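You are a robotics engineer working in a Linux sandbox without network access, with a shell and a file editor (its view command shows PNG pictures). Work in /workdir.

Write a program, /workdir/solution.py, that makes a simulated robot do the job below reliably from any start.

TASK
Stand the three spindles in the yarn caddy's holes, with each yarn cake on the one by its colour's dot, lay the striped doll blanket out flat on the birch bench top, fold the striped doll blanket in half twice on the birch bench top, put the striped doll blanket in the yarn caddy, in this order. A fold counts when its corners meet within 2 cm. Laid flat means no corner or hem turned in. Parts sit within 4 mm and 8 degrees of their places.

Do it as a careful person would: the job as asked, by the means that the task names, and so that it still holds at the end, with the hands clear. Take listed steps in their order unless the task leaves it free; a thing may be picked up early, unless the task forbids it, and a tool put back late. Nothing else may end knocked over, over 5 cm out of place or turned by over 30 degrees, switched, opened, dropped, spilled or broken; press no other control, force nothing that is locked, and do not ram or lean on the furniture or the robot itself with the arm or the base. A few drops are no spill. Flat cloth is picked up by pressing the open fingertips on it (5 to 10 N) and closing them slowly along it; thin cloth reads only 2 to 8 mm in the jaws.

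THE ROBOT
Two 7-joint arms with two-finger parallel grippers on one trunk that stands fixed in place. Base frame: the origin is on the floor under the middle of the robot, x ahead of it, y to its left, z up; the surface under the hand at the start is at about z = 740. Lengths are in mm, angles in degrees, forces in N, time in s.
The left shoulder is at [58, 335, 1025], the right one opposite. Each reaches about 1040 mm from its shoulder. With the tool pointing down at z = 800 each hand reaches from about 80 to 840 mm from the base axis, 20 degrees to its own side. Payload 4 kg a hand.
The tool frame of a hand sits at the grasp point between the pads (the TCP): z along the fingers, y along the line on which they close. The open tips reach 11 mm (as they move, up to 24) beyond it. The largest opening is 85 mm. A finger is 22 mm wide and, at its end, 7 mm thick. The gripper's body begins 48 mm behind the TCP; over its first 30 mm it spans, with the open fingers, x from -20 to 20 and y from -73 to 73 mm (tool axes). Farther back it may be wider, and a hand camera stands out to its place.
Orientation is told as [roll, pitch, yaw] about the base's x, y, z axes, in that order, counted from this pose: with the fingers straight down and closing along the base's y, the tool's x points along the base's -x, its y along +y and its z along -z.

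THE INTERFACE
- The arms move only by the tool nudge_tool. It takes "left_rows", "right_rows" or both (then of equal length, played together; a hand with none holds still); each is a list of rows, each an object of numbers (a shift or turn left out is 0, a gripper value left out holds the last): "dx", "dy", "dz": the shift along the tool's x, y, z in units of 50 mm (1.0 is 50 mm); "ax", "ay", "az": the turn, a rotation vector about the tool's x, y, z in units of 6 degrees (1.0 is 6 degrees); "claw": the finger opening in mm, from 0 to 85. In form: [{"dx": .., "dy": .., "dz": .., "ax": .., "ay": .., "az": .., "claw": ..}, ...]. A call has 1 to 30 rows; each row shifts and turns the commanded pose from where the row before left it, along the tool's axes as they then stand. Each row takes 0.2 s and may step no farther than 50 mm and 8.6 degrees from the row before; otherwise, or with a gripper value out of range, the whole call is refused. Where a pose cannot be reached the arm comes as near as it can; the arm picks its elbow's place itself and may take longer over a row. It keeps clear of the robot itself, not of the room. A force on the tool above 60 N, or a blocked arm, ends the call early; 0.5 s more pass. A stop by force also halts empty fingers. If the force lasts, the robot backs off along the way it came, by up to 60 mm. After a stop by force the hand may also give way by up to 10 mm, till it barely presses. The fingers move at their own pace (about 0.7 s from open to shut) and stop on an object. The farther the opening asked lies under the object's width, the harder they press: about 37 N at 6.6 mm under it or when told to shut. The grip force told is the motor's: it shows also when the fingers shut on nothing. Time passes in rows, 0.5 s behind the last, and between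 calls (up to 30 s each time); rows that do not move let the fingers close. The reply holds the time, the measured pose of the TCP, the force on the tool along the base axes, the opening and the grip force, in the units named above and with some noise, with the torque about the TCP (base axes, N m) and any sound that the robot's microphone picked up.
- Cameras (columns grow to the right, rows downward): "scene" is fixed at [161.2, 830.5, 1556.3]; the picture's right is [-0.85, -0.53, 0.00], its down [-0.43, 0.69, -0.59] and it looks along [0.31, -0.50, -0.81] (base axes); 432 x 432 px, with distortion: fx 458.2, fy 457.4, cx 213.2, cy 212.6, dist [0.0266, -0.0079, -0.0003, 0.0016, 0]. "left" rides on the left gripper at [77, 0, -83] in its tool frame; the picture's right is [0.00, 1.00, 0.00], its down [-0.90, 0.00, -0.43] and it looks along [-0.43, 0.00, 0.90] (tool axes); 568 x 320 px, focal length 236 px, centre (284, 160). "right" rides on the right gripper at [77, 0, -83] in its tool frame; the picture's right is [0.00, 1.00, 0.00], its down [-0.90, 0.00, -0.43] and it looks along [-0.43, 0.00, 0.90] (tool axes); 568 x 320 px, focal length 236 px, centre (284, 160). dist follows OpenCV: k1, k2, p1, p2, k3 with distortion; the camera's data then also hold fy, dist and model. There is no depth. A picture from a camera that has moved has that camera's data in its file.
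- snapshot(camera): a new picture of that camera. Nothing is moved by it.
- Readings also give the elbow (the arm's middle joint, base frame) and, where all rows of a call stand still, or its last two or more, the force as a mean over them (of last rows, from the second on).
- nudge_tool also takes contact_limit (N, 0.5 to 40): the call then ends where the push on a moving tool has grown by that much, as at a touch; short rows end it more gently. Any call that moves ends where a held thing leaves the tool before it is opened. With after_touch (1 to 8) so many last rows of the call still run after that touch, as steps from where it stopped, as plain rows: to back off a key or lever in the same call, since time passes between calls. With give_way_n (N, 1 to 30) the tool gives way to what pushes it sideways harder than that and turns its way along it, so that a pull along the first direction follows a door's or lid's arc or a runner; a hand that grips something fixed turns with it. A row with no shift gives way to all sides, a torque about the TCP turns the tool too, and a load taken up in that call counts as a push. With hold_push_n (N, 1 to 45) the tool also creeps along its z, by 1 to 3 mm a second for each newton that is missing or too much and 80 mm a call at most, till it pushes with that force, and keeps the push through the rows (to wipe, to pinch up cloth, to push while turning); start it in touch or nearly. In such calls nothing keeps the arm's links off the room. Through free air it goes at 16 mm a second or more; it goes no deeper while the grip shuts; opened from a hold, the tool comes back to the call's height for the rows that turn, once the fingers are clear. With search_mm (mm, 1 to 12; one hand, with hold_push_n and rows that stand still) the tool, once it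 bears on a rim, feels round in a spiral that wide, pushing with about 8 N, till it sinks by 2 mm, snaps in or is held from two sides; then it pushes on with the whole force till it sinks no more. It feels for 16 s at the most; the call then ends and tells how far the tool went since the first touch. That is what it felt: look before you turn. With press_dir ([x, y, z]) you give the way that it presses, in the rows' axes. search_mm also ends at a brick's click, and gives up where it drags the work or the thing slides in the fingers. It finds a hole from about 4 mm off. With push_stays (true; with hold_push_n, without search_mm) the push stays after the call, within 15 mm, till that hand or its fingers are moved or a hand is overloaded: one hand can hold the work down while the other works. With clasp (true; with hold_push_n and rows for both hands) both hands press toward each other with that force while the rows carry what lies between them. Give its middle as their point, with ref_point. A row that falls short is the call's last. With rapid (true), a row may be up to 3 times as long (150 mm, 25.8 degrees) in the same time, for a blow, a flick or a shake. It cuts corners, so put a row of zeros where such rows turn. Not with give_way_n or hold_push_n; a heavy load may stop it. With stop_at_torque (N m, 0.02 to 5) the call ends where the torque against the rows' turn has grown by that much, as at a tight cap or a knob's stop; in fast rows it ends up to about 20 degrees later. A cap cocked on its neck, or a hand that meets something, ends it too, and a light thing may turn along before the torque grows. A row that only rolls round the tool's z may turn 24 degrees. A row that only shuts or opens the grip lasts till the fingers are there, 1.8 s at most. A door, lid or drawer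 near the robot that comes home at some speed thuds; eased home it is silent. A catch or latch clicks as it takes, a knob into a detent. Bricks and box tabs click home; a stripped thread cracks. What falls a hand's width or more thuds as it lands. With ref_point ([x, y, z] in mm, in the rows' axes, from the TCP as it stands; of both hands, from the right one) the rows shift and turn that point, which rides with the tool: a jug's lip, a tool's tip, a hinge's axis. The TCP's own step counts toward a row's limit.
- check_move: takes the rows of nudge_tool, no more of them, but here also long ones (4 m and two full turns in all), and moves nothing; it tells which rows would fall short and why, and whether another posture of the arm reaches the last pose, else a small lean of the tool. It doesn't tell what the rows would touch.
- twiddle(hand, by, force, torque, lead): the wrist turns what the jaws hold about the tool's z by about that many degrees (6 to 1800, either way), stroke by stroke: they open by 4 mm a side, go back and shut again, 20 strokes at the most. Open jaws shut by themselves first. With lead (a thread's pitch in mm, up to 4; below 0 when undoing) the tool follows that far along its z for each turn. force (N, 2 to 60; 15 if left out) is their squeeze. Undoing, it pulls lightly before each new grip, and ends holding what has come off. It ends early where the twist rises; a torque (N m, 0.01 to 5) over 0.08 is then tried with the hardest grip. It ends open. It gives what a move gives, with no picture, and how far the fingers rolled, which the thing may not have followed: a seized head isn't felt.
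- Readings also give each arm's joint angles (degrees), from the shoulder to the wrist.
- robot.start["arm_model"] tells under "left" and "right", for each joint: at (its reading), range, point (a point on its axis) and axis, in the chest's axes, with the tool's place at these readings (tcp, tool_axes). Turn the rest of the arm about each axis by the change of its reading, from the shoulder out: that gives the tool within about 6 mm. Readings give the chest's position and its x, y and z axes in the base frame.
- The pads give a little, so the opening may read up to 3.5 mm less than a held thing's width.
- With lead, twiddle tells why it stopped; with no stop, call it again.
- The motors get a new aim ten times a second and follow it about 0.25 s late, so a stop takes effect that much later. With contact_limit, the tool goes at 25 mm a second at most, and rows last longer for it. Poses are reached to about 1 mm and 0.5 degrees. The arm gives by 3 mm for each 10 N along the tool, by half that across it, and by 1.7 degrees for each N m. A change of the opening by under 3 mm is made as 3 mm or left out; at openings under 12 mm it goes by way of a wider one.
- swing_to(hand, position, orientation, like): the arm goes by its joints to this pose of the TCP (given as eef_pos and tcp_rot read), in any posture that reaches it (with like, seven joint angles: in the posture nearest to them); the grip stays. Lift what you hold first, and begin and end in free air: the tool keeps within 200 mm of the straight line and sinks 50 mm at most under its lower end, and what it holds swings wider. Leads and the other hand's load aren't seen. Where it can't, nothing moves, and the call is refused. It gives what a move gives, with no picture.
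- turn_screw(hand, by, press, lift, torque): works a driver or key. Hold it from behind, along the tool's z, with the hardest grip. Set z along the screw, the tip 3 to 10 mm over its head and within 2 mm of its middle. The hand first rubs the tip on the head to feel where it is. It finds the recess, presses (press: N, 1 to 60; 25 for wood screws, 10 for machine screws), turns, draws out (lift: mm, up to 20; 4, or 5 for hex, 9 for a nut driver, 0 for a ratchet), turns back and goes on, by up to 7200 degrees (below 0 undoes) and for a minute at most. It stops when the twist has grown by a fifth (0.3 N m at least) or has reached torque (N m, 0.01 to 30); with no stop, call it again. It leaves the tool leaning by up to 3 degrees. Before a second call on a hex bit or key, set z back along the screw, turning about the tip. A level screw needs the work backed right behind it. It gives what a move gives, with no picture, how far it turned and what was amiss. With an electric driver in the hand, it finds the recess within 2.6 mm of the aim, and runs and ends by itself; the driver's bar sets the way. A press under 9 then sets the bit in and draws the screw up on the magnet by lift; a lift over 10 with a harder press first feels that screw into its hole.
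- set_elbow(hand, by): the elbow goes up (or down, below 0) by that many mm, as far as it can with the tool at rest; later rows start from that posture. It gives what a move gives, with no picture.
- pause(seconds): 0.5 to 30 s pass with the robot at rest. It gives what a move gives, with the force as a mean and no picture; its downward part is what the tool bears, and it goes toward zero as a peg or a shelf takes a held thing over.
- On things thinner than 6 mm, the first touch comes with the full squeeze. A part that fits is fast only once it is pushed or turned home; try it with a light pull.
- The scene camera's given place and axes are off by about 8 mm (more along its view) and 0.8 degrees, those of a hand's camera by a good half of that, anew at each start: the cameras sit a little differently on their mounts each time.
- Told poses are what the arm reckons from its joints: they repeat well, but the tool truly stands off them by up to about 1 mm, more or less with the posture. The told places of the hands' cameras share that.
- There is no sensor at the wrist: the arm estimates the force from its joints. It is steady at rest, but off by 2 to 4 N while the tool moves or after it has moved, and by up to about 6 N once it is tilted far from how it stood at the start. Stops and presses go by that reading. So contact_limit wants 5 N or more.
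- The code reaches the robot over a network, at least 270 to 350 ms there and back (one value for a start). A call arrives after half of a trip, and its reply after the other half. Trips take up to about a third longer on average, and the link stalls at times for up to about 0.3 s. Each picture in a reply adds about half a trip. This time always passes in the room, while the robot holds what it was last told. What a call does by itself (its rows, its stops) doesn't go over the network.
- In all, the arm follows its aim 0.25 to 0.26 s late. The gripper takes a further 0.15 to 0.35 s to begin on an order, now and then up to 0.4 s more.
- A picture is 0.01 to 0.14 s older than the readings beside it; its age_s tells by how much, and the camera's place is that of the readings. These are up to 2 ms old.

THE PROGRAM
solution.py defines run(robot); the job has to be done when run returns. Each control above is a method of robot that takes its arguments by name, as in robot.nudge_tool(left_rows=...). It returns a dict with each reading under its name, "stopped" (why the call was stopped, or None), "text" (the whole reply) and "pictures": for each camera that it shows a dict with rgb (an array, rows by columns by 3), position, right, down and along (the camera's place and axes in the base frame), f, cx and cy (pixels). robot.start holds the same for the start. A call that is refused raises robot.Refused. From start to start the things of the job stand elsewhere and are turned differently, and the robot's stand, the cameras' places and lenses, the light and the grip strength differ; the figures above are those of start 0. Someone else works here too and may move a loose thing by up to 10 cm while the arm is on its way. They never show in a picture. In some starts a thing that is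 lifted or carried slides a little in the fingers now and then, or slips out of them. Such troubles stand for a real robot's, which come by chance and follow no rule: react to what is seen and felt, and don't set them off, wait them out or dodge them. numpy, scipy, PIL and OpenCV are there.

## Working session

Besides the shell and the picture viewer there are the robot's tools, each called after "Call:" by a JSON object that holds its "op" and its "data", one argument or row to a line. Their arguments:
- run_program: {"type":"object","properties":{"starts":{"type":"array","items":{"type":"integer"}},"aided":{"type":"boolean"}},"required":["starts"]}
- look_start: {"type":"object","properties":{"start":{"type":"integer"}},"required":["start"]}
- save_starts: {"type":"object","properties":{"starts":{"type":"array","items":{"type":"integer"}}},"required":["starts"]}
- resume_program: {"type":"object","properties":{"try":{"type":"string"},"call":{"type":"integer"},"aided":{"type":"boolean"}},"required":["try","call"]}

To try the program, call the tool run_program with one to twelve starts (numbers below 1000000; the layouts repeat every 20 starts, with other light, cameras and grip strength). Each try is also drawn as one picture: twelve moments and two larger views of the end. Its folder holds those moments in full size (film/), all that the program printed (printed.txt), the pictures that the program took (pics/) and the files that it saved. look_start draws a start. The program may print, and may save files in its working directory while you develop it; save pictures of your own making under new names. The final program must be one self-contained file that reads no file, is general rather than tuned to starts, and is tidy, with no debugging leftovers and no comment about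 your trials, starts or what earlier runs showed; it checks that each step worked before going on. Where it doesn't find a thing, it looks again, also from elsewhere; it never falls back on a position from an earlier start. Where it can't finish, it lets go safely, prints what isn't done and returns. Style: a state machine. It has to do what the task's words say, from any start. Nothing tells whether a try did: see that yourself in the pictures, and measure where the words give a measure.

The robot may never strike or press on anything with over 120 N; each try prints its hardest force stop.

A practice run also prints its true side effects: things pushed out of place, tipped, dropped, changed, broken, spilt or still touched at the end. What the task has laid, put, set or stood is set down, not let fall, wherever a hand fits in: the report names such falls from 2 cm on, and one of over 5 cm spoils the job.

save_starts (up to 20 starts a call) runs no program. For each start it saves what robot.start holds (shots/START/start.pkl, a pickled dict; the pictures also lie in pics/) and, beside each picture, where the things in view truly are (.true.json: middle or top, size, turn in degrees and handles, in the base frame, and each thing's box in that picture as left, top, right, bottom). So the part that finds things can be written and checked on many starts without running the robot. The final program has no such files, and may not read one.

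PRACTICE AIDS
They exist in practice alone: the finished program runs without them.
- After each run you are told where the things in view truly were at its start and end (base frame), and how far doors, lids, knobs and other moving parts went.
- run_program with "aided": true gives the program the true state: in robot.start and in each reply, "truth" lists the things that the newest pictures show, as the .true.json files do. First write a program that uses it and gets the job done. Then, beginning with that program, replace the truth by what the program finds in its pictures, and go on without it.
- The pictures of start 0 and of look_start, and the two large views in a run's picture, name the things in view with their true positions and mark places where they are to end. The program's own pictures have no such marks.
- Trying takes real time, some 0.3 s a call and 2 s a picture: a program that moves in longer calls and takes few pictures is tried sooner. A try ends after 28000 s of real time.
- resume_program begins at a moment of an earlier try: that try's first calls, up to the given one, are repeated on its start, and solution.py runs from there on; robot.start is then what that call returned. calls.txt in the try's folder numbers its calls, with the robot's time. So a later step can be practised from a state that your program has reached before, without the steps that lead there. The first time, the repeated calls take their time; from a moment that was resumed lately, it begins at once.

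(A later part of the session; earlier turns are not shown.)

```bash
cd /workdir; ls; wc -l src/*; cat src/c_parts.py
```

```text
__pycache__
dev
pics
runs
shots
solution.py
src
start0
tmp
  365 src/a_core.py
  270 src/b_view.py
  134 src/c_parts.py
  344 src/d_caddy.py
  157 src/e_cloth.py
  352 src/f_blanket.py
   37 src/g_job.py
   47 src/z_dev.py
 1706 total
# ---------------------------------------------------------------- spindles and cakes in pictures

SPINDLE_LENGTH, SPINDLE_RADIUS, TENON_LENGTH, TENON_RADIUS = 85.0, 5.5, 19.0, 4.0
SPINDLE_TINT = np.float32([0, -3, 2])
SPINDLE_TOP = BLOCK_TOP + SPINDLE_LENGTH - TENON_LENGTH
CAKE_RADIUS, CAKE_HEIGHT = 27.0, 40.0


def dark_band(profile, widths, play):
    """The dark band near the middle of a profile (0.5 mm a sample) with the sharpest edges: offset and weaker edge."""
    places = (np.arange(len(profile)) - (len(profile) - 1) / 2) * 0.5
    profile = ndimage.grey_opening(profile, 13)
    offset, width = np.meshgrid(np.arange(-play, play + 0.05, 0.1), widths)
    rises = [np.interp(offset + side * (width / 2 + 1.2), places, profile)
             - np.interp(offset + side * (width / 2 - 1.2), places, profile) for side in (1, -1)]
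    best = np.unravel_index((rises[0] + rises[1]).argmax(), offset.shape)
    return offset[best], min(rises[0][best], rises[1][best])


def fit_spindle(view, middle, angle):
    """Refine a lying spindle: its middle and the bearing of its tenon, or None where it is none."""
    shaft, tenon = 2 * SPINDLE_RADIUS + np.arange(0.25, 2.3, 0.25), 2 * TENON_RADIUS + np.arange(0, 1.3, 0.25)
    stations = np.array([-18, -6, 6, 18])
    for play in (5, 2, 1):
        plan = Plan(view, middle, middle[2], 64, 0.5, angle)
        along, across = np.moveaxis((plan.points - middle[:2]) @ plan.axes.T, -1, 0)
        light = np.sqrt(plan.rgb[..., 1] / np.median(plan.rgb[..., 1][(abs(across) < 14) & (abs(along) < 40)]))

        def section(station):
            return light[abs(along[:, 0] - station) < 5].mean(0)

        offsets, edges = np.array([dark_band(section(station), shaft, play) for station in stations]).T
        slide, end_edge = dark_band(light[:, abs(across[0]) < 2.5].mean(1), SPINDLE_LENGTH + np.arange(-1, 10, 0.5),
                                    3 * play)
        slope, offset = np.polyfit(stations, offsets, 1)
        middle, angle = middle + at([slide, offset] @ plan.axes, 0), angle + math.degrees(slope)
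    ahead, behind = (dark_band(section(end), tenon, 0.8)[1] - dark_band(section(end), shaft, 0.8)[1] for end in (32, -32))
    body, beside = (abs(along) < 38) & (abs(across) < 3), (abs(along) < 38) & (abs(abs(across) - 12) < 3)
    red, green, blue = np.median(plan.log[body], 0) - np.percentile(plan.log[beside], 70, axis=0)
    log('   spindle?', middle, round(angle, 1), round(plan.seen[body].mean(), 2), (np.r_[edges, end_edge, ahead, behind, red, green, blue] * 100).astype(int))  #DBG
    if (plan.seen[body].all() and min(end_edge, edges.min()) > 0.06 and abs(ahead - behind) > 0.04
            and green < -0.2 and blue > green and abs(red - green) < 0.3):
        return middle, angle + (180 if behind > ahead else 0)
    return None


def lying_spindles(view, middle, reach, floor_at):
    """Spindles that lie around a point: middle and bearing of the tenon.  floor_at tells the height under a point."""
    level, hits = TRAY_FLOOR + SPINDLE_RADIUS, []
    for angle in range(0, 180, 10):
        plan = Plan(view, middle, level, reach, 1.5, angle)
        tint = cv2.blur(plan.log @ SPINDLE_TINT, (3, 15))
        ridge = (tint - np.maximum(np.roll(tint, 7, 1), np.roll(tint, -7, 1))) * plan.seen
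        stretch = np.minimum(ridge, np.minimum(np.roll(ridge, 16, 0), np.roll(ridge, -16, 0)))
        beyond = np.maximum(np.maximum(np.roll(ridge, 38, 0), np.roll(ridge, -38, 0)), 0)
        score = cv2.blur(stretch - 0.5 * beyond, (1, 9))
        hits += [(float(plan.read(score, place)), place, angle) for place in plan.peaks(score, 0.2, 9, 5)]
    found, tried = [], []
    for _, place, angle in sorted(hits, key=lambda hit: -hit[0]):
        if len(tried) < 10 and all(gap_to_segment(place, *ends) > 7 for ends in tried):
            tried.append((place - 40 * toward(angle), place + 40 * toward(angle)))
            fit = fit_spindle(view, view.on_level(view.pixels(at(place, level)), floor_at(place) + SPINDLE_RADIUS), angle)
            if fit and all(norm(fit[0] - other) > 8 for other, _ in found):
                found.append(fit)
    return found


def yarn_mask(view, colours, kind):
    """Where colours, given as logs, are those of one yarn."""
    red, green, blue = np.moveaxis(colours, -1, 0)
    if kind == 'blue':
        return blue - red > 0.3
    if kind == 'pink':
        return (red - green > 0.25) & (blue > green + 0.03)
    wood = np.percentile((view.log[..., 0] - view.log[..., 2])[view.clear > 0], 65)
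    return (red - blue < wood - 0.13) & (abs(red - green) < 0.25) & (blue - red < 0.15)


def cake_core(view, colour, top, play):
    """The middle of an upright cake's top, looked for near a place; None where it is not there."""
    plan = Plan(view, top, top[2], play + 22, 0.5)
    spot = spot_middle(plan, f'{colour} core', play)
    if spot is None:
        return None
    ring = (abs(np.linalg.norm(plan.points - spot, axis=-1) - 16) < 4) & plan.seen
    share = yarn_mask(view, plan.log[ring], colour).mean()
    log('   cake?', colour, spot, round(share, 2))  #DBG
    return at(spot, top[2]) if share > 0.85 else None


def upright_cake(view, colour, middle, reach, floor_at):
    """The middle of the top of a cake that stands around a point, or None."""
    level = TRAY_FLOOR + CAKE_HEIGHT
    plan = Plan(view, middle, level, reach)
    yarn = plan.ring_mean(yarn_mask(view, plan.log, colour).astype(np.float32), 12, 20)
    for place in plan.peaks(mark_contrast(plan, f'{colour} core') * (yarn > 0.6), 0.25, 12, 4):
        top = cake_core(view, colour, view.on_level(view.pixels(at(place, level)), floor_at(place) + CAKE_HEIGHT), 3)
        if top is not None:
            return top
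    return None


def spindle_stands(view, hole):
    """Whether a dark upright shaft shows over a hole."""
    side = at(left_of(unit(hole - view.place[:2])), 0)
    shaft = np.array([at(hole, z) for z in np.arange(BLOCK_TOP + 8, SPINDLE_TOP - 8, 4)])
    green = view.log[..., 1]
    inside = np.min([view.read(green, shaft + offset * side) for offset in (-3.5, 3.5)], axis=0)
    outside = np.max([view.read(green, shaft + offset * side) for offset in (-9, 9)], axis=0)
    log('   stands?', np.round(outside - inside, 1))  #DBG
    return np.mean(outside - inside > 0.2) > 0.7


def cake_sits(view, hole, colour):
    """Whether a cake of this colour shows round the spindle in a hole."""
    plan = Plan(view, hole, BLOCK_TOP + CAKE_HEIGHT, 24)
    ring = (abs(np.linalg.norm(plan.points - hole, axis=-1) - 17) < 4) & plan.seen
    log('   sits?', colour, ring.sum(), yarn_mask(view, plan.log[ring], colour).mean())  #DBG
    return ring.sum() > 300 and yarn_mask(view, plan.log[ring], colour).mean() > 0.7


def column(middle, radius, low, high):
    """Points on an upright cylinder."""
    count = max(4, round(radius * 0.8))
    return np.array([at(middle[:2] + radius * toward(360 * step / count), z)
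                     for step in range(count) for z in np.arange(high, low, -8.0)])


def rod(middle, angle):
    """Points on a lying spindle."""
    return np.array([middle + at(along * toward(angle) + across * toward(angle + 90), 2)
                     for along in np.linspace(-42, 42, 12) for across in (-5, 5)])
```

```bash
cd /workdir; cat src/d_caddy.py
```

```text
# ---------------------------------------------------------------- setting up the caddy

HAND = 'left'
CADDY_SEARCH = ((450, 500), (450, 250), (600, 700), (300, 700), (650, 400), (450, 0))
PART_SEARCH = ((0, -150), (0, 40), (170, -120), (-170, -120), (0, -330))
SPINDLE_TILT, SPINDLE_OPENING = 10.0, 34.0
CAKE_OPENING = 74.0
LEAST_BENCH_END = 800.0


class Load:
    """A part in the hand: where it was taken, how wide the fingers stood round it, and a point of it in the tool's frame."""

    def __init__(self, caddy, grasp, opening, point):
        self.caddy, self.grasp, self.opening, self.point = caddy, grasp, opening, point

    def way_back(self, caddy):
        """The pose that it was taken in, moved along with the caddy if it came from there."""
        if self.caddy.beyond(self.grasp) > 0:
            return self.grasp
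        place = at(caddy.point(*self.caddy.own(self.grasp)), self.grasp[2])
        return pose(place, self.grasp[3] + caddy.angle - self.caddy.angle, *self.grasp[4:])


class CaddyWork:
    """The states that stand the spindles in their holes and put the cakes on them."""

    def __init__(self, body, eyes):
        self.body, self.eyes = body, eyes
        self.caddy = None
        self.bench_end = LEAST_BENCH_END
        self.spindle_in = [False] * 3
        self.cake_on = [False] * 3
        self.spindles, self.cakes = [], {}
        self.load = None
        self.setbacks = 0

    def undone(self):
        return [step for step, done in (('stand the spindles in the holes', self.spindle_in),
                                        ('put each cake on its spindle', self.cake_on)) if not all(done)]

    def start(self):
        self.body.park('right')
        return self.inspect if self.caddy and self.setbacks % 3 < 2 else self.find

    def let_go(self):
        """Set a part that is still held back down where it came from."""
        body, load = self.body, self.load
        self.setbacks += 1
        body.rise(HAND, max(20, 915 - body.aim[HAND][2]))
        if load and body.opening(HAND) > 5:
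            grasp = load.way_back(self.caddy)
            body.travel(HAND, shifted(grasp, 45 * UP), 915)
            body.move({HAND: [grasp]}, pace=5, contact_limit=8)
            body.grip(load.opening, HAND)
            body.rise(HAND, 80)
        self.load = None
        return self.start

    # ---- looking

    def find(self):
        """Find the bench's end, the caddy and, on its marks, how the camera sits."""
        order = self.caddy.colours if self.caddy else None
        for middle in CADDY_SEARCH:
            view = self.eyes.look_at(HAND, at(middle, BLOCK_TOP), 430, -20)
            self.bench_end = self.body.chain[HAND].wall = max(self.bench_end, bench_end(view))
            caddy = find_caddy(view, middle, 380, order)
            if caddy:
                break
        else:
            raise Setback('the caddy does not show')
        sightings, aside = [], 20 * (self.setbacks % 2)
        for twist, distance in ((135, 200), (70, 250), (-70, 200), (-135, 250)):
            view = self.eyes.look_at(HAND, at(caddy.point(0, -18), BLOCK_TOP), distance + aside, twist + aside)
            seen = find_caddy(view, caddy.origin, 160, order)
            marks = read_marks(view, seen) if seen else []
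            if len(marks) >= (3 if order else 5):
                caddy = seen
                sightings.append((view, marks, seen.colours))
        if len(sightings) < 3 or any(colours != caddy.colours for *_, colours in sightings):
            raise Setback("the caddy's marks do not show well")
        sightings = [sighting[:2] for sighting in sightings]
        self.eyes.align([view for view, _ in sightings])
        caddy, mount, miss = fit_caddy(caddy, sightings, np.zeros(6))
        log('caddy', caddy.origin, round(caddy.angle, 1), 'mount', mount, 'miss %.2f' % miss, 'offset', self.eyes.offset)  #DBG
        log('wall', self.bench_end)  #DBG
        if miss > 0.6:
            raise Setback('the views of the caddy disagree')
        self.caddy, self.eyes.mount[HAND] = caddy, mount
        return self.inspect

    def track(self, view):
        """Follow the caddy, should it have been moved.  Returns whether its marks show."""
        for afresh in (False, True):
            guess = find_caddy(view, self.caddy.origin, 240, self.caddy.colours) if afresh else self.caddy
            marks = read_marks(view, guess) if guess else []
            if len(marks) < 3:
                continue
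            caddy, _, miss = fit_caddy(guess, [(view, marks)])
            moved = max(norm(caddy.hole(index) - self.caddy.hole(index)) for index in range(3))
            log('   track', afresh, len(marks), 'moved %.1f miss %.2f' % (moved, miss))  #DBG
            if miss < 1.5:
                self.caddy = caddy if moved > 3 else self.caddy
                return True
        log('   track FAILED')  #DBG
        return False

    def stands_still(self, goal):
        """Look, on the loaded hand's way to a pose, whether the caddy stands where it did."""
        before, twist = self.caddy, wrap(self.body.chain[HAND].twist(goal))
        for distance, turn in ((310, 0), (400, 60), (400, 120)):
            view = self.eyes.look_at(HAND, at(before.point(0, -25), BLOCK_TOP), distance,
                                     twist - math.copysign(turn, twist), loaded=True)
            if self.track(view):
                return self.caddy is before
        raise Setback('the caddy does not show')

    def locate(self):
        """A view of the whole caddy, wherever it now stands."""
        for _ in range(3):
            before = self.caddy
            view = self.eyes.look_at(HAND, at(before.point(0, -125), TRAY_FLOOR), 390)
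            if not self.track(view):
                self.find()
            elif norm(self.caddy.origin - before.origin) < 40:
                return view
        raise Setback('the caddy does not show')

    def inspect(self):
        """See what is in place, find the loose parts and choose what comes next."""
        view = self.locate()
        for index, colour in enumerate(self.caddy.colours):
            hole = self.caddy.hole(index)
            self.cake_on[index] = self.spindle_in[index] and cake_sits(view, hole, colour)
            bare = spot_middle(Plan(view, hole, BLOCK_TOP, 19, 0.5), 'hole', 3) is not None
            log('   hole', index, 'memory', self.spindle_in[index], 'bare', bare, 'stands', spindle_stands(view, hole), 'cake', self.cake_on[index])  #DBG
            self.spindle_in[index] = (self.cake_on[index] or spindle_stands(view, hole)
                                      or self.spindle_in[index] and not bare)
        if all(self.cake_on):
            self.spindles, self.cakes = [], {}
            return None
        for count, own in enumerate(PART_SEARCH):
            middle = self.caddy.point(*own)
            if count:
                view = self.eyes.look_at(HAND, at(middle, TRAY_FLOOR), 360, (-90, 90)[(count + self.setbacks) % 2])
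            self.find_parts(view, middle)
            if self.cakes if all(self.spindle_in) else self.spindles:
                return self.pick_cake if all(self.spindle_in) else self.pick_spindle
        raise Setback('a spindle or cake does not show')

    def find_parts(self, view, middle):
        floor_at = self.caddy.floor_at
        self.spindles = [] if all(self.spindle_in) else lying_spindles(view, middle, 260, floor_at)
        tops = {colour: upright_cake(view, colour, middle, 260, floor_at)
                for colour, done in zip(self.caddy.colours, self.cake_on) if not done}
        self.cakes = {colour: top for colour, top in tops.items() if top is not None}
        log('parts', len(self.spindles), list(self.cakes))  #DBG

    def obstacles(self, without=None):
        """Points on the caddy and on the things in and around it, but for the thing at one place."""
        things = [(top, column(top, CAKE_RADIUS, top[2] - CAKE_HEIGHT, top[2])) for top in self.cakes.values()]
        things += [(middle, rod(middle, angle)) for middle, angle in self.spindles]
        for index in range(3):
            hole = self.caddy.hole(index)
            if self.spindle_in[index]:
                things.append((hole, column(hole, SPINDLE_RADIUS, BLOCK_TOP, SPINDLE_TOP)))
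            if self.cake_on[index]:
                things.append((hole, column(hole, CAKE_RADIUS, BLOCK_TOP, BLOCK_TOP + CAKE_HEIGHT)))
        kept = [points for place, points in things if without is None or norm(place[:2] - without[:2]) > 6]
        return np.vstack([self.caddy.solid(), *kept])

    def seat(self, goal):
        """Lower what is held until it bears; where that is on a rim, feel round for the way in."""
        body = self.body
        bears = body.move({HAND: [shifted(goal, -10 * UP)]}, pace=2.5, contact_limit=8)
        if bears and body.measured(HAND)[2] > goal[2] + 2:
            body.feel_in(HAND, -UP)
        log('   seat', bears and bears[:60], (body.measured(HAND) - goal)[:3])  #DBG
        if not -6 < body.measured(HAND)[2] - goal[2] < 8:
            raise Setback('a part does not go home')

    # ---- spindles

    @staticmethod
    def spindle_grasp(middle, angle, roll):
        """The pose that takes a lying spindle near its head, and the place of its tenon's end in the tool's frame."""
        axis = at(toward(angle), 0)
        lowest = np.array([11.0, 0.0, tip_reach(2 * SPINDLE_RADIUS)])
        over_lowest = (SPINDLE_RADIUS - 0.6 - abs(roll) / 5) * UP @ axes_of(pose(middle, 0, -SPINDLE_TILT))
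        tool = holding(lowest + over_lowest, middle - 34 * axis, angle + 180, -SPINDLE_TILT, roll)
        return tool, (middle + SPINDLE_LENGTH / 2 * axis - tool[:3]) @ axes_of(tool)

    def choose_spindle(self):
        """The lying spindle, and the hand's roll about it, that leave the arm and the hand the most room."""
        choices = []
        for (middle, angle), roll in itertools.product(self.spindles, (0, 6, -6, 12, -12)):
            grasp, _ = self.spindle_grasp(middle, angle, roll)
            room = hand_clearance(grasp, SPINDLE_OPENING, self.obstacles(middle))
            ease = self.body.chain[HAND].ease(grasp)
            if room > 1 and ease > 1:
                choices.append((min(room, 8) + min(ease, 8) + ease / 8 - abs(roll) / 2, middle, angle, roll))
        if not choices:
            raise Setback('no spindle can be taken')
        return max(choices, key=lambda choice: choice[0])[1:]

    def choose_hole(self, end):
        """The next hole, in the order that leaves the most room for all of them, and the heading to come with."""
        chain, points = self.body.chain[HAND], self.obstacles()
        empty = [index for index in range(3) if not self.spindle_in[index]]
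        shafts = {index: column(self.caddy.hole(index), SPINDLE_RADIUS, BLOCK_TOP, SPINDLE_TOP) for index in empty}
        ways = []
        for index, heading in itertools.product(empty, range(0, 360, 10)):
            seat = holding(end, at(self.caddy.hole(index), BLOCK_TOP - TENON_LENGTH), heading, 90 - SPINDLE_TILT)
            room = hand_clearance(seat, SPINDLE_OPENING, points)
            ease = min(chain.ease(seat), chain.ease(at_height(seat, 915))) if room > 3 else 0
            if ease > 3:
                beside = {other: hand_clearance(seat, SPINDLE_OPENING, shafts[other]) for other in empty}
                ways.append((index, heading, min(ease, 22) - abs(wrap(chain.twist(seat))) / 60, room, beside))

        def best(index, earlier):
            rooms = [min([room, *(beside[other] for other in earlier)]) for *_, room, beside in ways]
            return max([(way[2] + min(room, 12), way[1]) for way, room in zip(ways, rooms)
                        if way[0] == index and room > 3], default=(-99, None))

        def worth(order):
            scores = [best(index, order[:count])[0] for count, index in enumerate(order)]
            return min(scores) + sum(scores) / 10

        order = max(itertools.permutations(empty), key=worth)
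        log('   holes', order, [best(index, order[:count]) for count, index in enumerate(order)])  #DBG
        heading = best(order[0], ())[1]
        if heading is None:
            raise Setback('no hole can be reached with a spindle')
        return order[0], heading

    def pick_spindle(self):
        body = self.body
        middle, angle, roll = self.choose_spindle()
        grasp, _ = self.spindle_grasp(middle, angle, roll)
        body.travel(HAND, shifted(grasp, at(35 * toward(angle), 80)), opening=85)
        fit = fit_spindle(self.eyes.look(HAND), middle, angle)
        if fit is None or abs(wrap(fit[1] - angle)) > 10:
            raise Setback('the spindle is not where it was seen')
        grasp, end = self.spindle_grasp(*fit, roll)
        self.spindles = [spindle for spindle in self.spindles if spindle[0] is not middle]
        self.take(Load(self.caddy, grasp, SPINDLE_OPENING, end), 0, 2 * SPINDLE_RADIUS)
        return self.stand_spindle

    def take(self, load, squeeze, width):
        """Go down round a part, shut the fingers to an opening, lift it, and see that something that wide is held."""
        body = self.body
        body.go(HAND, np.r_[shifted(load.grasp, 42 * UP), load.opening])
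        body.go(HAND, shifted(load.grasp, 5 * UP), contact_limit=12)
        body.settle(HAND, load.grasp)
        body.grip(squeeze, HAND)
        self.load = load
        body.go(HAND, shifted(load.grasp, 50 * UP))
        if abs(body.opening(HAND) - width + 0.5) > 3:
            raise Setback('the fingers do not hold the part')

    def stand_spindle(self):
        body, end = self.body, self.load.point
        index, heading = self.choose_hole(end)

        def over_hole(height):
            return holding(end, at(self.caddy.hole(index), BLOCK_TOP + height), heading, 90 - SPINDLE_TILT)

        if not self.stands_still(over_hole(0)):
            return self.stand_spindle
        body.travel(HAND, over_hole(78), 915)
        body.go(HAND, over_hole(14))
        body.settle(HAND, over_hole(10))
        self.eyes.look(HAND)  #DBG
        self.seat(over_hole(-TENON_LENGTH))
        body.grip(SPINDLE_OPENING, HAND)
        self.load = None
        body.go(HAND, over_hole(30))
        self.spindle_in[index] = True
        return self.inspect

    # ---- cakes

    def ways_to_hold(self, top, tilt):
        """Headings at which the hand fits round a cake with its top at a place: their worth, twist and heading."""
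        chain, points = self.body.chain[HAND], self.obstacles(top)
        for heading in range(0, 360, 15):
            tool = pose(top - 5 * UP, heading, tilt)
            room = hand_clearance(tool, CAKE_OPENING, points)
            ease = min(chain.ease(tool), chain.ease(at_height(tool, 910))) if room > 2 else 0
            if ease > 3:
                yield min(ease, 16) + 2 * min(room, 8), wrap(chain.twist(tool)), heading

    def choose_cake(self):
        """The next cake's hole, and the tilt and heading to take it with that leave the most room at both ends."""
        twist = self.body.chain[HAND].twist(self.body.aim[HAND])
        for index, colour in enumerate(self.caddy.colours):
            plans, goal = [], at(self.caddy.hole(index), BLOCK_TOP + CAKE_HEIGHT)
            for tilt in (0, -12, 12, -24) if colour in self.cakes else ():
                for take, put in itertools.product(self.ways_to_hold(self.cakes[colour], tilt), self.ways_to_hold(goal, tilt)):
                    turns = abs(take[1] - twist) / 40 + abs(put[1] - take[1]) / 15
                    plans.append((take[0] + put[0] - turns - abs(tilt) / 2, tilt, take[2]))
                if plans and max(plans)[0] > 54:
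                    break
            if plans:
                log('   cake plan', index, max(plans))  #DBG
                return index, *max(plans)[1:]
        raise Setback('no cake can be taken')

    def pick_cake(self):
        index, tilt, heading = self.choose_cake()
        colour = self.caddy.colours[index]
        top = self.cakes.pop(colour)
        self.body.travel(HAND, pose(top + at(-35 * toward(heading), 75), heading, tilt), opening=85)
        top = cake_core(self.eyes.look(HAND), colour, top, 8)
        if top is None:
            raise Setback('the cake is not where it was seen')
        grasp = pose(top - 5 * UP, heading, tilt)
        self.take(Load(self.caddy, grasp, CAKE_OPENING, 5 * UP @ axes_of(grasp)), 40, 2 * CAKE_RADIUS)
        return functools.partial(self.thread_cake, index)

    def thread_cake(self, index):
        body, load = self.body, self.load
        tilt, twist = load.grasp[4], wrap(body.chain[HAND].twist(load.grasp))
        ways = list(self.ways_to_hold(at(self.caddy.hole(index), BLOCK_TOP + CAKE_HEIGHT), tilt))
        if not ways:
            raise Setback('the spindle cannot be reached with a cake')
        heading = max(ways, key=lambda way: way[0] - abs(way[1] - twist) / 15)[2]

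        def over_hole(bottom):
            return holding(load.point, at(self.caddy.hole(index), bottom + CAKE_HEIGHT), heading, tilt)

        if not self.stands_still(over_hole(BLOCK_TOP)):
            return functools.partial(self.thread_cake, index)
        body.travel(HAND, over_hole(SPINDLE_TOP + 14))
        body.settle(HAND, over_hole(SPINDLE_TOP + 10))
        self.eyes.look(HAND)  #DBG
        self.seat(over_hole(BLOCK_TOP))
        body.grip(CAKE_OPENING, HAND)
        self.load = None
        body.go(HAND, over_hole(SPINDLE_TOP))
        return self.inspect
```

```bash
cd /workdir; cat src/f_blanket.py src/g_job.py
```

```text
# ---------------------------------------------------------------- spreading, folding and stowing the blanket

FAR_HEM = 665.0            # both hands reach the whole blanket when its far hem lies here
BLANKET_SEARCH = ((450, 80), (450, -150), (480, 300), (650, 100), (450, 550))
FOLD_SHIFT = 6.0           # the inner layer needs less cloth round the second crease, so it is laid aside by this
PACKET_WIDTH, PACKET_THICKNESS, NIP_FROM_CORNER = 142.0, 12.0, 64.0
SECOND_NIP = 0.42
HEMS_BEFORE_MIDDLE, STOW_OPENING = 68.0, 40.0
# By the layers to be taken: the bite, the opening to begin with, the height aimed at with the outer fingertip,
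# how much higher the inner one stands, and the hand's greatest lean.
NIPS = {1: (34, 42, 1, 0, 0), 2: (34, 42, -2.5, 5, 12), 4: (46, 56, -4, 16, 28)}
CARRY_HEIGHT = 1010.0
GRAZING = (18, 14, 11, 8, 5.5, 3, 0)  # heights at which to try for the top layer alone
# Ways of the fingertips as (distance, height over the ground), the distance counted from where the edge is to end.
LAY_WAY = ((280, 235), (350, 345), (346, 326), (310, 290), (262, 210), (180, 115), (87, 37), (27, 21))
# In the second fold the fingers also trail by an angle, so that the inner layer does not hang in a loop ahead.
FIRST_FOLD_WAY = ((297, 53, 0), (247, 105, 0), (172, 128, 0), (108, 108, 0), (69, 63, 0), (50, 38, 0), (43, 24, 0))
SECOND_FOLD_WAY = ((235, 46, 0), (196, 86, 8), (141, 106, 15), (87, 91, 17), (48, 56, 11), (32, 26, 0))
# Ways of the inner fingertip with the folded blanket, the distance counted inward from its hems.
LIFT_WAY = ((51, 45), (86, 105), (155, 180))
STOW_WAY = ((124, 165), (114, 119), (50, 45), (20, 26), (35, 4))
LEAVE_WAY = ((5, 29), (5, 110))


class Nip:
    """How a hand takes an edge of cloth: one fingertip pins it, a bite inside the edge, and the other sweeps it up.

    The side is 1 where the hand's camera is to the left of the outward direction, else -1.  On thick cloth the
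    hand leans outward, so that the outer fingertip still reaches the ground.
    """

    def __init__(self, hand, edge, outward, side, layers=1, tilt=0.0, ground=BENCH):
        self.hand, self.edge, self.outward, self.side = hand, np.array(edge, float), unit(outward), side
        self.tilt, self.ground = tilt, ground
        self.heading = bearing(outward) + 90 * side
        self.bite, self.widest, self.press, self.thickness, self.most_lean = NIPS[layers]

    def pose(self, inward, height, opening=5.0):
        """The pose with the inner fingertip so far inside the edge, and the outer one so high over the ground."""
        lean = min(math.asin(min(1, self.thickness / (opening + 6.5))), math.radians(self.most_lean))
        place = at(self.edge - inward * self.outward, self.ground + height + (opening + 6.5) * math.sin(lean))
        inner_tip = np.array([0, -self.side * opening / 2, tip_reach(opening)])
        return holding(inner_tip, place, self.heading, self.tilt, self.side * math.degrees(lean))

    def ready(self, height):
        return self.pose(self.bite, height, self.widest)

    def carrying(self, tips, heading, trail=0.0):
        """The pose with the shut fingertips at a place, and swung outward by an angle."""
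        return holding(tip_reach(0) * UP, tips, heading, self.tilt, -self.side * trail)

    def along(self, way):
        return [self.pose(inward, height, PACKET_THICKNESS) for inward, height in way]

    def closing(self, height):
        return [np.r_[self.pose(self.bite, self.press + height, opening), opening if opening > 8 else 0]
                for opening in np.r_[np.arange(self.widest - 4, 11, -4), 6]]


class BlanketWork:
    """The states that spread the blanket, fold it twice and lay it in the caddy's tray."""

    def __init__(self, body, eyes, caddy_work):
        self.body, self.eyes, self.caddy_work = body, eyes, caddy_work
        self.shape, self.stowed = CRUMPLED, False
        self.place = np.array(BLANKET_SEARCH[0], float)
        self.stripes = self.corners = None
        self.spreads = self.hem_spreads = self.setbacks = 0
        self.way_down = {}

    def undone(self):
        return [step for step, done in (('lay the blanket out flat', self.shape >= FLAT),
                                        ('fold it in half twice', self.shape == QUARTERED),
                                        ('put it in the caddy', self.stowed)) if not done]

    def start(self):
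        return self.survey

    def look(self, place, distance=500):
        self.body.park('right')
        target = at(place - [distance / 14, 0], BENCH)
        view = self.eyes.look_at('left', target, distance, -bearing(place - self.body.chain['left'].base))
        return Stripes(view, place, BENCH + 6, self.caddy_work.caddy.top_gear())

    def survey(self):
        """Find the blanket, see how it lies and choose what comes next."""
        for place in (self.place, *np.array(BLANKET_SEARCH, float)):
            stripes = self.look(place)
            if stripes.found:
                break
        else:
            raise Setback('the blanket does not show')
        if not stripes.whole or norm(stripes.centre() - place) > 70:
            stripes = self.look(stripes.centre(), 540)
        if not stripes.found:
            raise Setback('the blanket does not show')
        self.stripes, self.place = stripes, stripes.centre()
        log('survey', self.place, stripes.whole, [len(hem) for hem in stripes.hems()]); corners()  #DBG
        caddy = self.caddy_work.caddy
        if caddy.beyond(stripes.points).min() < 0:
            self.stowed = (self.shape == QUARTERED and caddy.in_tray(stripes.points).mean() > 0.995
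                           and stripes.corners(STOWED, TRAY_FLOOR) is not None)
            log('STOWED', self.stowed, caddy.in_tray(stripes.points).mean(), caddy.own(stripes.points).min(0), caddy.own(stripes.points).max(0))  #DBG
            if self.stowed:
                return None
            self.shape = CRUMPLED
            return self.spread
        for shape in range(min(self.shape + 1, QUARTERED), CRUMPLED, -1):
            self.corners = stripes.corners(shape)
            if self.corners is not None:
                log('SHAPE', shape, self.corners.reshape(4, 2).round().astype(int).tolist())  #DBG
                self.shape, self.hem_spreads = shape, 0
                return {FLAT: self.fold_once, HALVED: self.fold_twice, QUARTERED: self.stow}[shape]
        self.shape = CRUMPLED
        return self.spread

    # ---- holding cloth

    def can_carry(self, nips, ways):
        """Whether the hands can take the cloth by these nips and go on along these ways."""
        points = self.caddy_work.obstacles()
        stops = {nip.hand: [nip.ready(100), nip.ready(0), nip.pose(nip.bite, 0), *ways[nip.hand]] for nip in nips}
        if 'left' not in stops:
            stops['left'] = [self.body.parked('left')] * len(stops['right'])
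        return all(hand_clearance(nip.ready(0), nip.widest, points) > 3 for nip in nips) and self.body.can_follow(stops)

    def reach_over(self, nips):
        """Bring hands over their nips.  The one nearer to the robot goes first, since it lies under the other's arm."""
        body, nips = self.body, sorted(nips, key=lambda nip: nip.edge[0] + 60 * (nip.hand == 'right'))
        if nips[0].hand == 'right':
            body.park('left')
        for nip in nips:
            body.travel(nip.hand, nip.ready(100), opening=nip.widest)
            body.raise_elbow(nip.hand, 8 if len(nips) > 1 else 60)
        if self.shape > CRUMPLED and self.stripes.has_moved(self.eyes.look('left')):
            raise Setback('the blanket has been moved')

    def pinch(self, nips, heights=(0,)):
        """Take edges of the cloth, at the first of some heights where the fingers catch it."""
        body = self.body
        self.reach_over(nips)
        body.go_both({nip.hand: [nip.ready(25 + 2 * heights[0])] for nip in nips})
        for height in heights:
            if body.move({nip.hand: [nip.ready(nip.press + height)] for nip in nips}, pace=5,
                         contact_limit=10 if height else 22):
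                for nip in nips:
                    nip.ground += max(0, body.aim[nip.hand][2] - nip.ready(2 + height)[2])
            self.way_down.update({nip.hand: [body.aim[nip.hand]] for nip in nips})
            body.go_both({nip.hand: nip.closing(height) for nip in nips})
            body.grip(0, *(nip.hand for nip in nips))
            log('   pinch', height, [(nip.hand, body.opening(nip.hand)) for nip in nips])  #DBG
            nips = [nip for nip in nips if body.opening(nip.hand) < 2.2]
            if not nips:
                return
            body.grip(nips[0].widest, *(nip.hand for nip in nips))
        raise Setback('the fingers have missed the cloth')

    def release(self, opening, aside):
        """Open the hands, shift them aside while they do, and lift them."""
        body, hands = self.body, list(self.way_down)
        self.way_down = {}
        body.move({hand: [np.r_[shifted(body.aim[hand], at(aside * share, 0)), opening * share]
                          for share in (0.25, 0.5, 0.75, 1, 1, 1)] for hand in hands})
        body.move({hand: [shifted(body.aim[hand], 80 * UP)] for hand in hands})

    def let_go(self):
        """Put down what the hands still hold, and take them away, the farther one first."""
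        body = self.body
        self.setbacks += 1
        if self.way_down:
            if body.move(self.way_down, pace=25):
                body.move({hand: [at_height(body.aim[hand], BENCH + 60)] for hand in self.way_down}, contact_limit=8)
            self.release(50, np.zeros(2))
        for hand in sorted(HANDS, key=lambda hand: -body.aim[hand][0]):
            with contextlib.suppress(Setback):
                body.park(hand)
        return self.survey

    # ---- spreading

    def lane(self):
        """How far to the left the flat blanket keeps best clear of the other things."""
        points = np.vstack([self.stripes.clutter(), self.caddy_work.caddy.solid()[:, :2]])
        beside = points[abs(points[:, 0] - FAR_HEM + BLANKET_LENGTH / 2) < BLANKET_LENGTH / 2 + 45, 1]
        lanes = np.arange(-80, 181, 5.0)
        room = np.min(abs(beside - lanes[:, None]) - BLANKET_WIDTH / 2, axis=1, initial=45)
        lane = lanes[np.argmax(room - 0.1 * abs(lanes - 60))]
        log('   lane', lane, room.max())  #DBG
        return lane

    def hem_holds(self):
        """Ways to take a hem, or else some stripe, with both hands: the nips, their span, and whether it turns over."""
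        floor_at = self.caddy_work.caddy.floor_at
        for hem in itertools.chain(self.stripes.hems(), self.stripes.bands()):
            inset = int(np.clip((len(hem) - 140) / 2, 20, 37))
            order = HANDS if hem[0, 1] > hem[-1, 1] else HANDS[::-1]
            for sides, hands in itertools.product(((-1, 1), (1, 1), (-1, -1), (1, -1)), (order, order[::-1])):
                nips = [Nip(hand, hem[index], -left_of(hem[index + 16] - hem[index - 16]), side, tilt=lean * side,
                            ground=floor_at(hem[index]))
                        for hand, index, side, lean in zip(hands, (inset, len(hem) - 1 - inset), sides, (6, -6))]
                yield nips, len(hem) - 1 - 2 * inset, hands[0] == 'left'

    def tip_holds(self):
        """Ways to take the blanket by one tip and turn it over, to bring a hidden hem to light."""
        for tip, outward in self.stripes.tips(self.place + 25 * toward(137 * self.spreads)):
            for hand, side in itertools.product(HANDS, (1, -1)):
                yield [Nip(hand, tip, outward, side, ground=self.caddy_work.caddy.floor_at(tip))], 0, True

    @staticmethod
    def ways_to_spread(nips, span, over, end, course):
        """The hands' ways up from their nips, together round to a course, and along it to where the edge is to end."""
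        middles = [at(end - back * toward(course), BENCH + height * (1 if span else 1.1)) for back, height in LAY_WAY]
        starts = [nip.pose(nip.bite, 90)[:3] for nip in nips]
        middle, ways = np.mean(starts, 0), {}
        for nip, start in zip(nips, starts):
            spoke, aside = start - middle, course + (90 if nip.hand == 'left' else -90)
            heading = course + 180 * over + 90 * nip.side
            swing = wrap(aside - bearing(spoke)) if span else 0
            turn = swing + wrap(heading - nip.heading - swing)
            ways[nip.hand] = []
            for share in (0, 0.25, 0.5, 0.75):
                out = (norm(spoke) + share * (span / 2 - norm(spoke))) * toward(bearing(spoke) + share * swing)
                ways[nip.hand].append(pose(middle + share * (middles[0] - middle) + at(out, 0),
                                           nip.heading + share * turn, nip.tilt))
            ways[nip.hand] += [nip.carrying(place + at(span / 2 * toward(aside), 0), heading) for place in middles]
        return ways

    def plans_to_spread(self):
        """By a hem the blanket is drawn away from the robot; by a tip to the left, which lays its hems within reach."""
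        lane = self.lane()
        for nips, span, over in itertools.chain(self.hem_holds() if self.hem_spreads < 5 else (), self.tip_holds()):
            end, course = (np.array([FAR_HEM, lane]), 0) if span else (np.array([440, lane + 160]), 90)
            ways = self.ways_to_spread(nips, span, over, end, course)
            if self.can_carry(nips, ways):
                yield nips, span, ways, end, course

    def spread(self):
        """Lift the blanket till it hangs free and draw it out over the bench; after setbacks, by another hold."""
        self.shape = CRUMPLED
        plan = next(itertools.islice(self.plans_to_spread(), self.setbacks // 2 % 4, None), None)
        if plan is None:
            raise Setback('the blanket is out of reach')
        nips, span, ways, end, course = plan
        log('   hold', [(nip.hand, nip.edge, round(nip.heading)) for nip in nips], span)  #DBG
        layered = self.spreads > 0 and self.stripes.cloth.sum() < 0.7 * BLANKET_LENGTH * BLANKET_WIDTH
        self.spreads += 1
        self.hem_spreads = self.hem_spreads + 1 if span else 0
        self.pinch(nips, GRAZING if layered else (0,))
        self.way_down = {hand: way[-4:] for hand, way in ways.items()}
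        self.body.go_both({hand: way[:-6] for hand, way in ways.items()}, pace=25)
        self.body.go_both({hand: way[-6:] for hand, way in ways.items()}, pace=25)
        self.release(56, 30 * toward(course))
        self.place, self.setbacks = end - BLANKET_LENGTH / 2 * toward(course), 0
        return self.survey

    # ---- folding

    def fold(self, nips, ends, way, flick):
        """Carry edges over to where they are to end.  Returns False where that is out of reach."""
        for share in (1, 0.5, 0):
            ways = {nip.hand: [nip.carrying(at(end + back * unit(nip.edge - end), BENCH + height), nip.heading, share * trail)
                               for back, height, trail in way] for nip, end in zip(nips, ends)}
            if self.can_carry(nips, ways):
                break
        else:
            return False
        log('   trail', share)  #DBG
        self.pinch(nips)
        self.way_down = {nip.hand: [ways[nip.hand][2], ways[nip.hand][0], nip.pose(27, 21)] for nip in nips}
        self.body.go_both(ways, pace=25)
        self.release(60, flick * unit(ends[0] - nips[0].edge))
        return True

    def fold_once(self):
        """Lay the far hem on the near one."""
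        near, far = (pair[np.argsort(-pair[:, 1])] for pair in self.corners[np.argsort(self.corners[..., 0].sum(1))])
        leftward = unit(far[0] - far[1])
        insets = np.array([-14 * leftward, 14 * leftward])
        nips = [Nip(hand, edge, -left_of(leftward), 1) for hand, edge in zip(HANDS, far + insets)]
        if leftward[1] < 0.8 or not self.fold(nips, near + insets - FOLD_SHIFT * leftward, FIRST_FOLD_WAY, 25):
            return self.spread
        self.place = (3 * near + far).mean(0) / 4
        return self.survey

    def fold_twice(self):
        """Seen from the hems, lay the left half on the right one."""
        inward = unit(self.corners[1].sum(0) - self.corners[0].sum(0))
        right, left = np.argsort(self.corners.sum(0) @ left_of(inward))
        leftward = unit(self.corners[1, left] - self.corners[1, right])
        nip = Nip('left', [1 - SECOND_NIP, SECOND_NIP] @ self.corners[:, left] - FOLD_SHIFT / 2 * leftward, leftward, -1, 2)
        end = nip.edge - (BLANKET_WIDTH - FOLD_SHIFT / 2) * leftward + 2 * inward
        if not self.fold([nip], [end], SECOND_FOLD_WAY, 0):
            return self.spread
        self.place = nip.edge - 0.75 * BLANKET_WIDTH * leftward
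        return self.survey

    # ---- stowing

    @staticmethod
    def packet_nip(corner, inward, side, tilt, ground):
        """The nip on the hems of the folded blanket, given the corner where they all meet."""
        edge = corner + NIP_FROM_CORNER * left_of(inward)
        return Nip('left', edge, -inward, side, 4, tilt, ground)

    def ways_to_stow(self, take):
        """Nips at which the blanket can be set down in the tray, each with its worth."""
        chain, caddy, points = self.body.chain['left'], self.caddy_work.caddy, self.caddy_work.obstacles()
        lift = take.along(LIFT_WAY)
        if not self.can_carry([take], {'left': lift}):
            return
        worth = min(chain.ease(take.pose(take.bite, 0)), 14) - abs(take.tilt) / 2
        for quarter, aside in itertools.product(range(4), (0, -25, 25)):
            inward = toward(caddy.angle + 90 * quarter)
            corner = caddy.point(0, TRAY_MIDDLE) - HEMS_BEFORE_MIDDLE * inward + (aside - PACKET_WIDTH / 2) * left_of(inward)
            put = self.packet_nip(corner, inward, take.side, take.tilt, TRAY_FLOOR)
            way = put.along(STOW_WAY)
            room = hand_clearance(way[-1], STOW_OPENING, points)
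            ease = min(map(chain.ease, (at_height(way[0], CARRY_HEIGHT), *way[::2]))) if room > 2 else 0
            if ease > 4:
                turn = abs(wrap(chain.twist(way[0])) - wrap(chain.twist(lift[-1])))
                yield worth + min(ease, 18) + min(room, 10) - turn / 20 - abs(aside) / 5, put

    def stow(self):
        """Take the folded blanket by its hems and lay it in the tray."""
        body = self.body
        self.caddy_work.locate()
        inward = unit(self.corners[1].sum(0) - self.corners[0].sum(0))
        corner = min(self.corners[0], key=lambda corner: corner @ left_of(inward))
        takes = [self.packet_nip(corner, inward, side, -side * tilt, BENCH) for side in (1, -1) for tilt in (0, 6, 11)]
        plans = [(worth, take, put) for take in takes for worth, put in self.ways_to_stow(take)]
        if not plans:
            return self.spread
        worth, take, put = max(plans, key=lambda plan: plan[0])
        log('   stow plan %.0f' % worth, take.side, take.tilt, round(wrap(bearing(-put.outward) - self.caddy_work.caddy.angle)), self.caddy_work.caddy.own(put.edge))  #DBG
        self.pinch([take])
        corners('pinched')  #DBG
        self.way_down = {'left': take.along(STOW_WAY)}
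        body.go('left', *take.along(LIFT_WAY), pace=25)
        way = put.along(STOW_WAY)
        body.travel('left', way[0], CARRY_HEIGHT, pace=25)
        self.eyes.look('left'); corners('carried')  #DBG
        if body.opening('left') < PACKET_THICKNESS - 4:
            raise Setback('the blanket has slipped')
        self.way_down = {'left': way[1:]}
        self.place = self.caddy_work.caddy.point(0, TRAY_MIDDLE)
        body.go('left', *way[1:], pace=25)
        self.way_down = {}
        body.grip(STOW_OPENING, 'left')
        body.go('left', *[np.r_[stop, 50] for stop in put.along(LEAVE_WAY)], pace=25)
        return self.survey


# ---------------------------------------------------------------- the job

MOST_STATES = 120


def carry_out(work):
    """The state machine: each state returns the next, or None once the work is done.  Returns whether it is."""
    state = work.start
    for _ in range(MOST_STATES):
        log('STATE', getattr(state, 'func', state).__name__)  #DBG
        try:
            state = state()
        except Setback as setback:
            log('SETBACK', setback)  #DBG
            print(f'Setback: {setback}')
            state = work.let_go
        if state is None:
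            return True
    with contextlib.suppress(Setback):
        work.let_go()
    return False


def run(robot):
    body = Body(robot)
    eyes = Eyes(body)
    caddy_work = CaddyWork(body, eyes)
    blanket_work = BlanketWork(body, eyes, caddy_work)
    # The caddy comes once more at the end, to see that its parts are still in place.
    for work in (caddy_work, blanket_work, caddy_work):
        if not carry_out(work):
            break
    for hand in HANDS:
        with contextlib.suppress(Setback):
            body.park(hand)
    undone = caddy_work.undone() + blanket_work.undone()
    print(f'Not done: {"; ".join(undone)}.' if undone else 'The job is done.')
```

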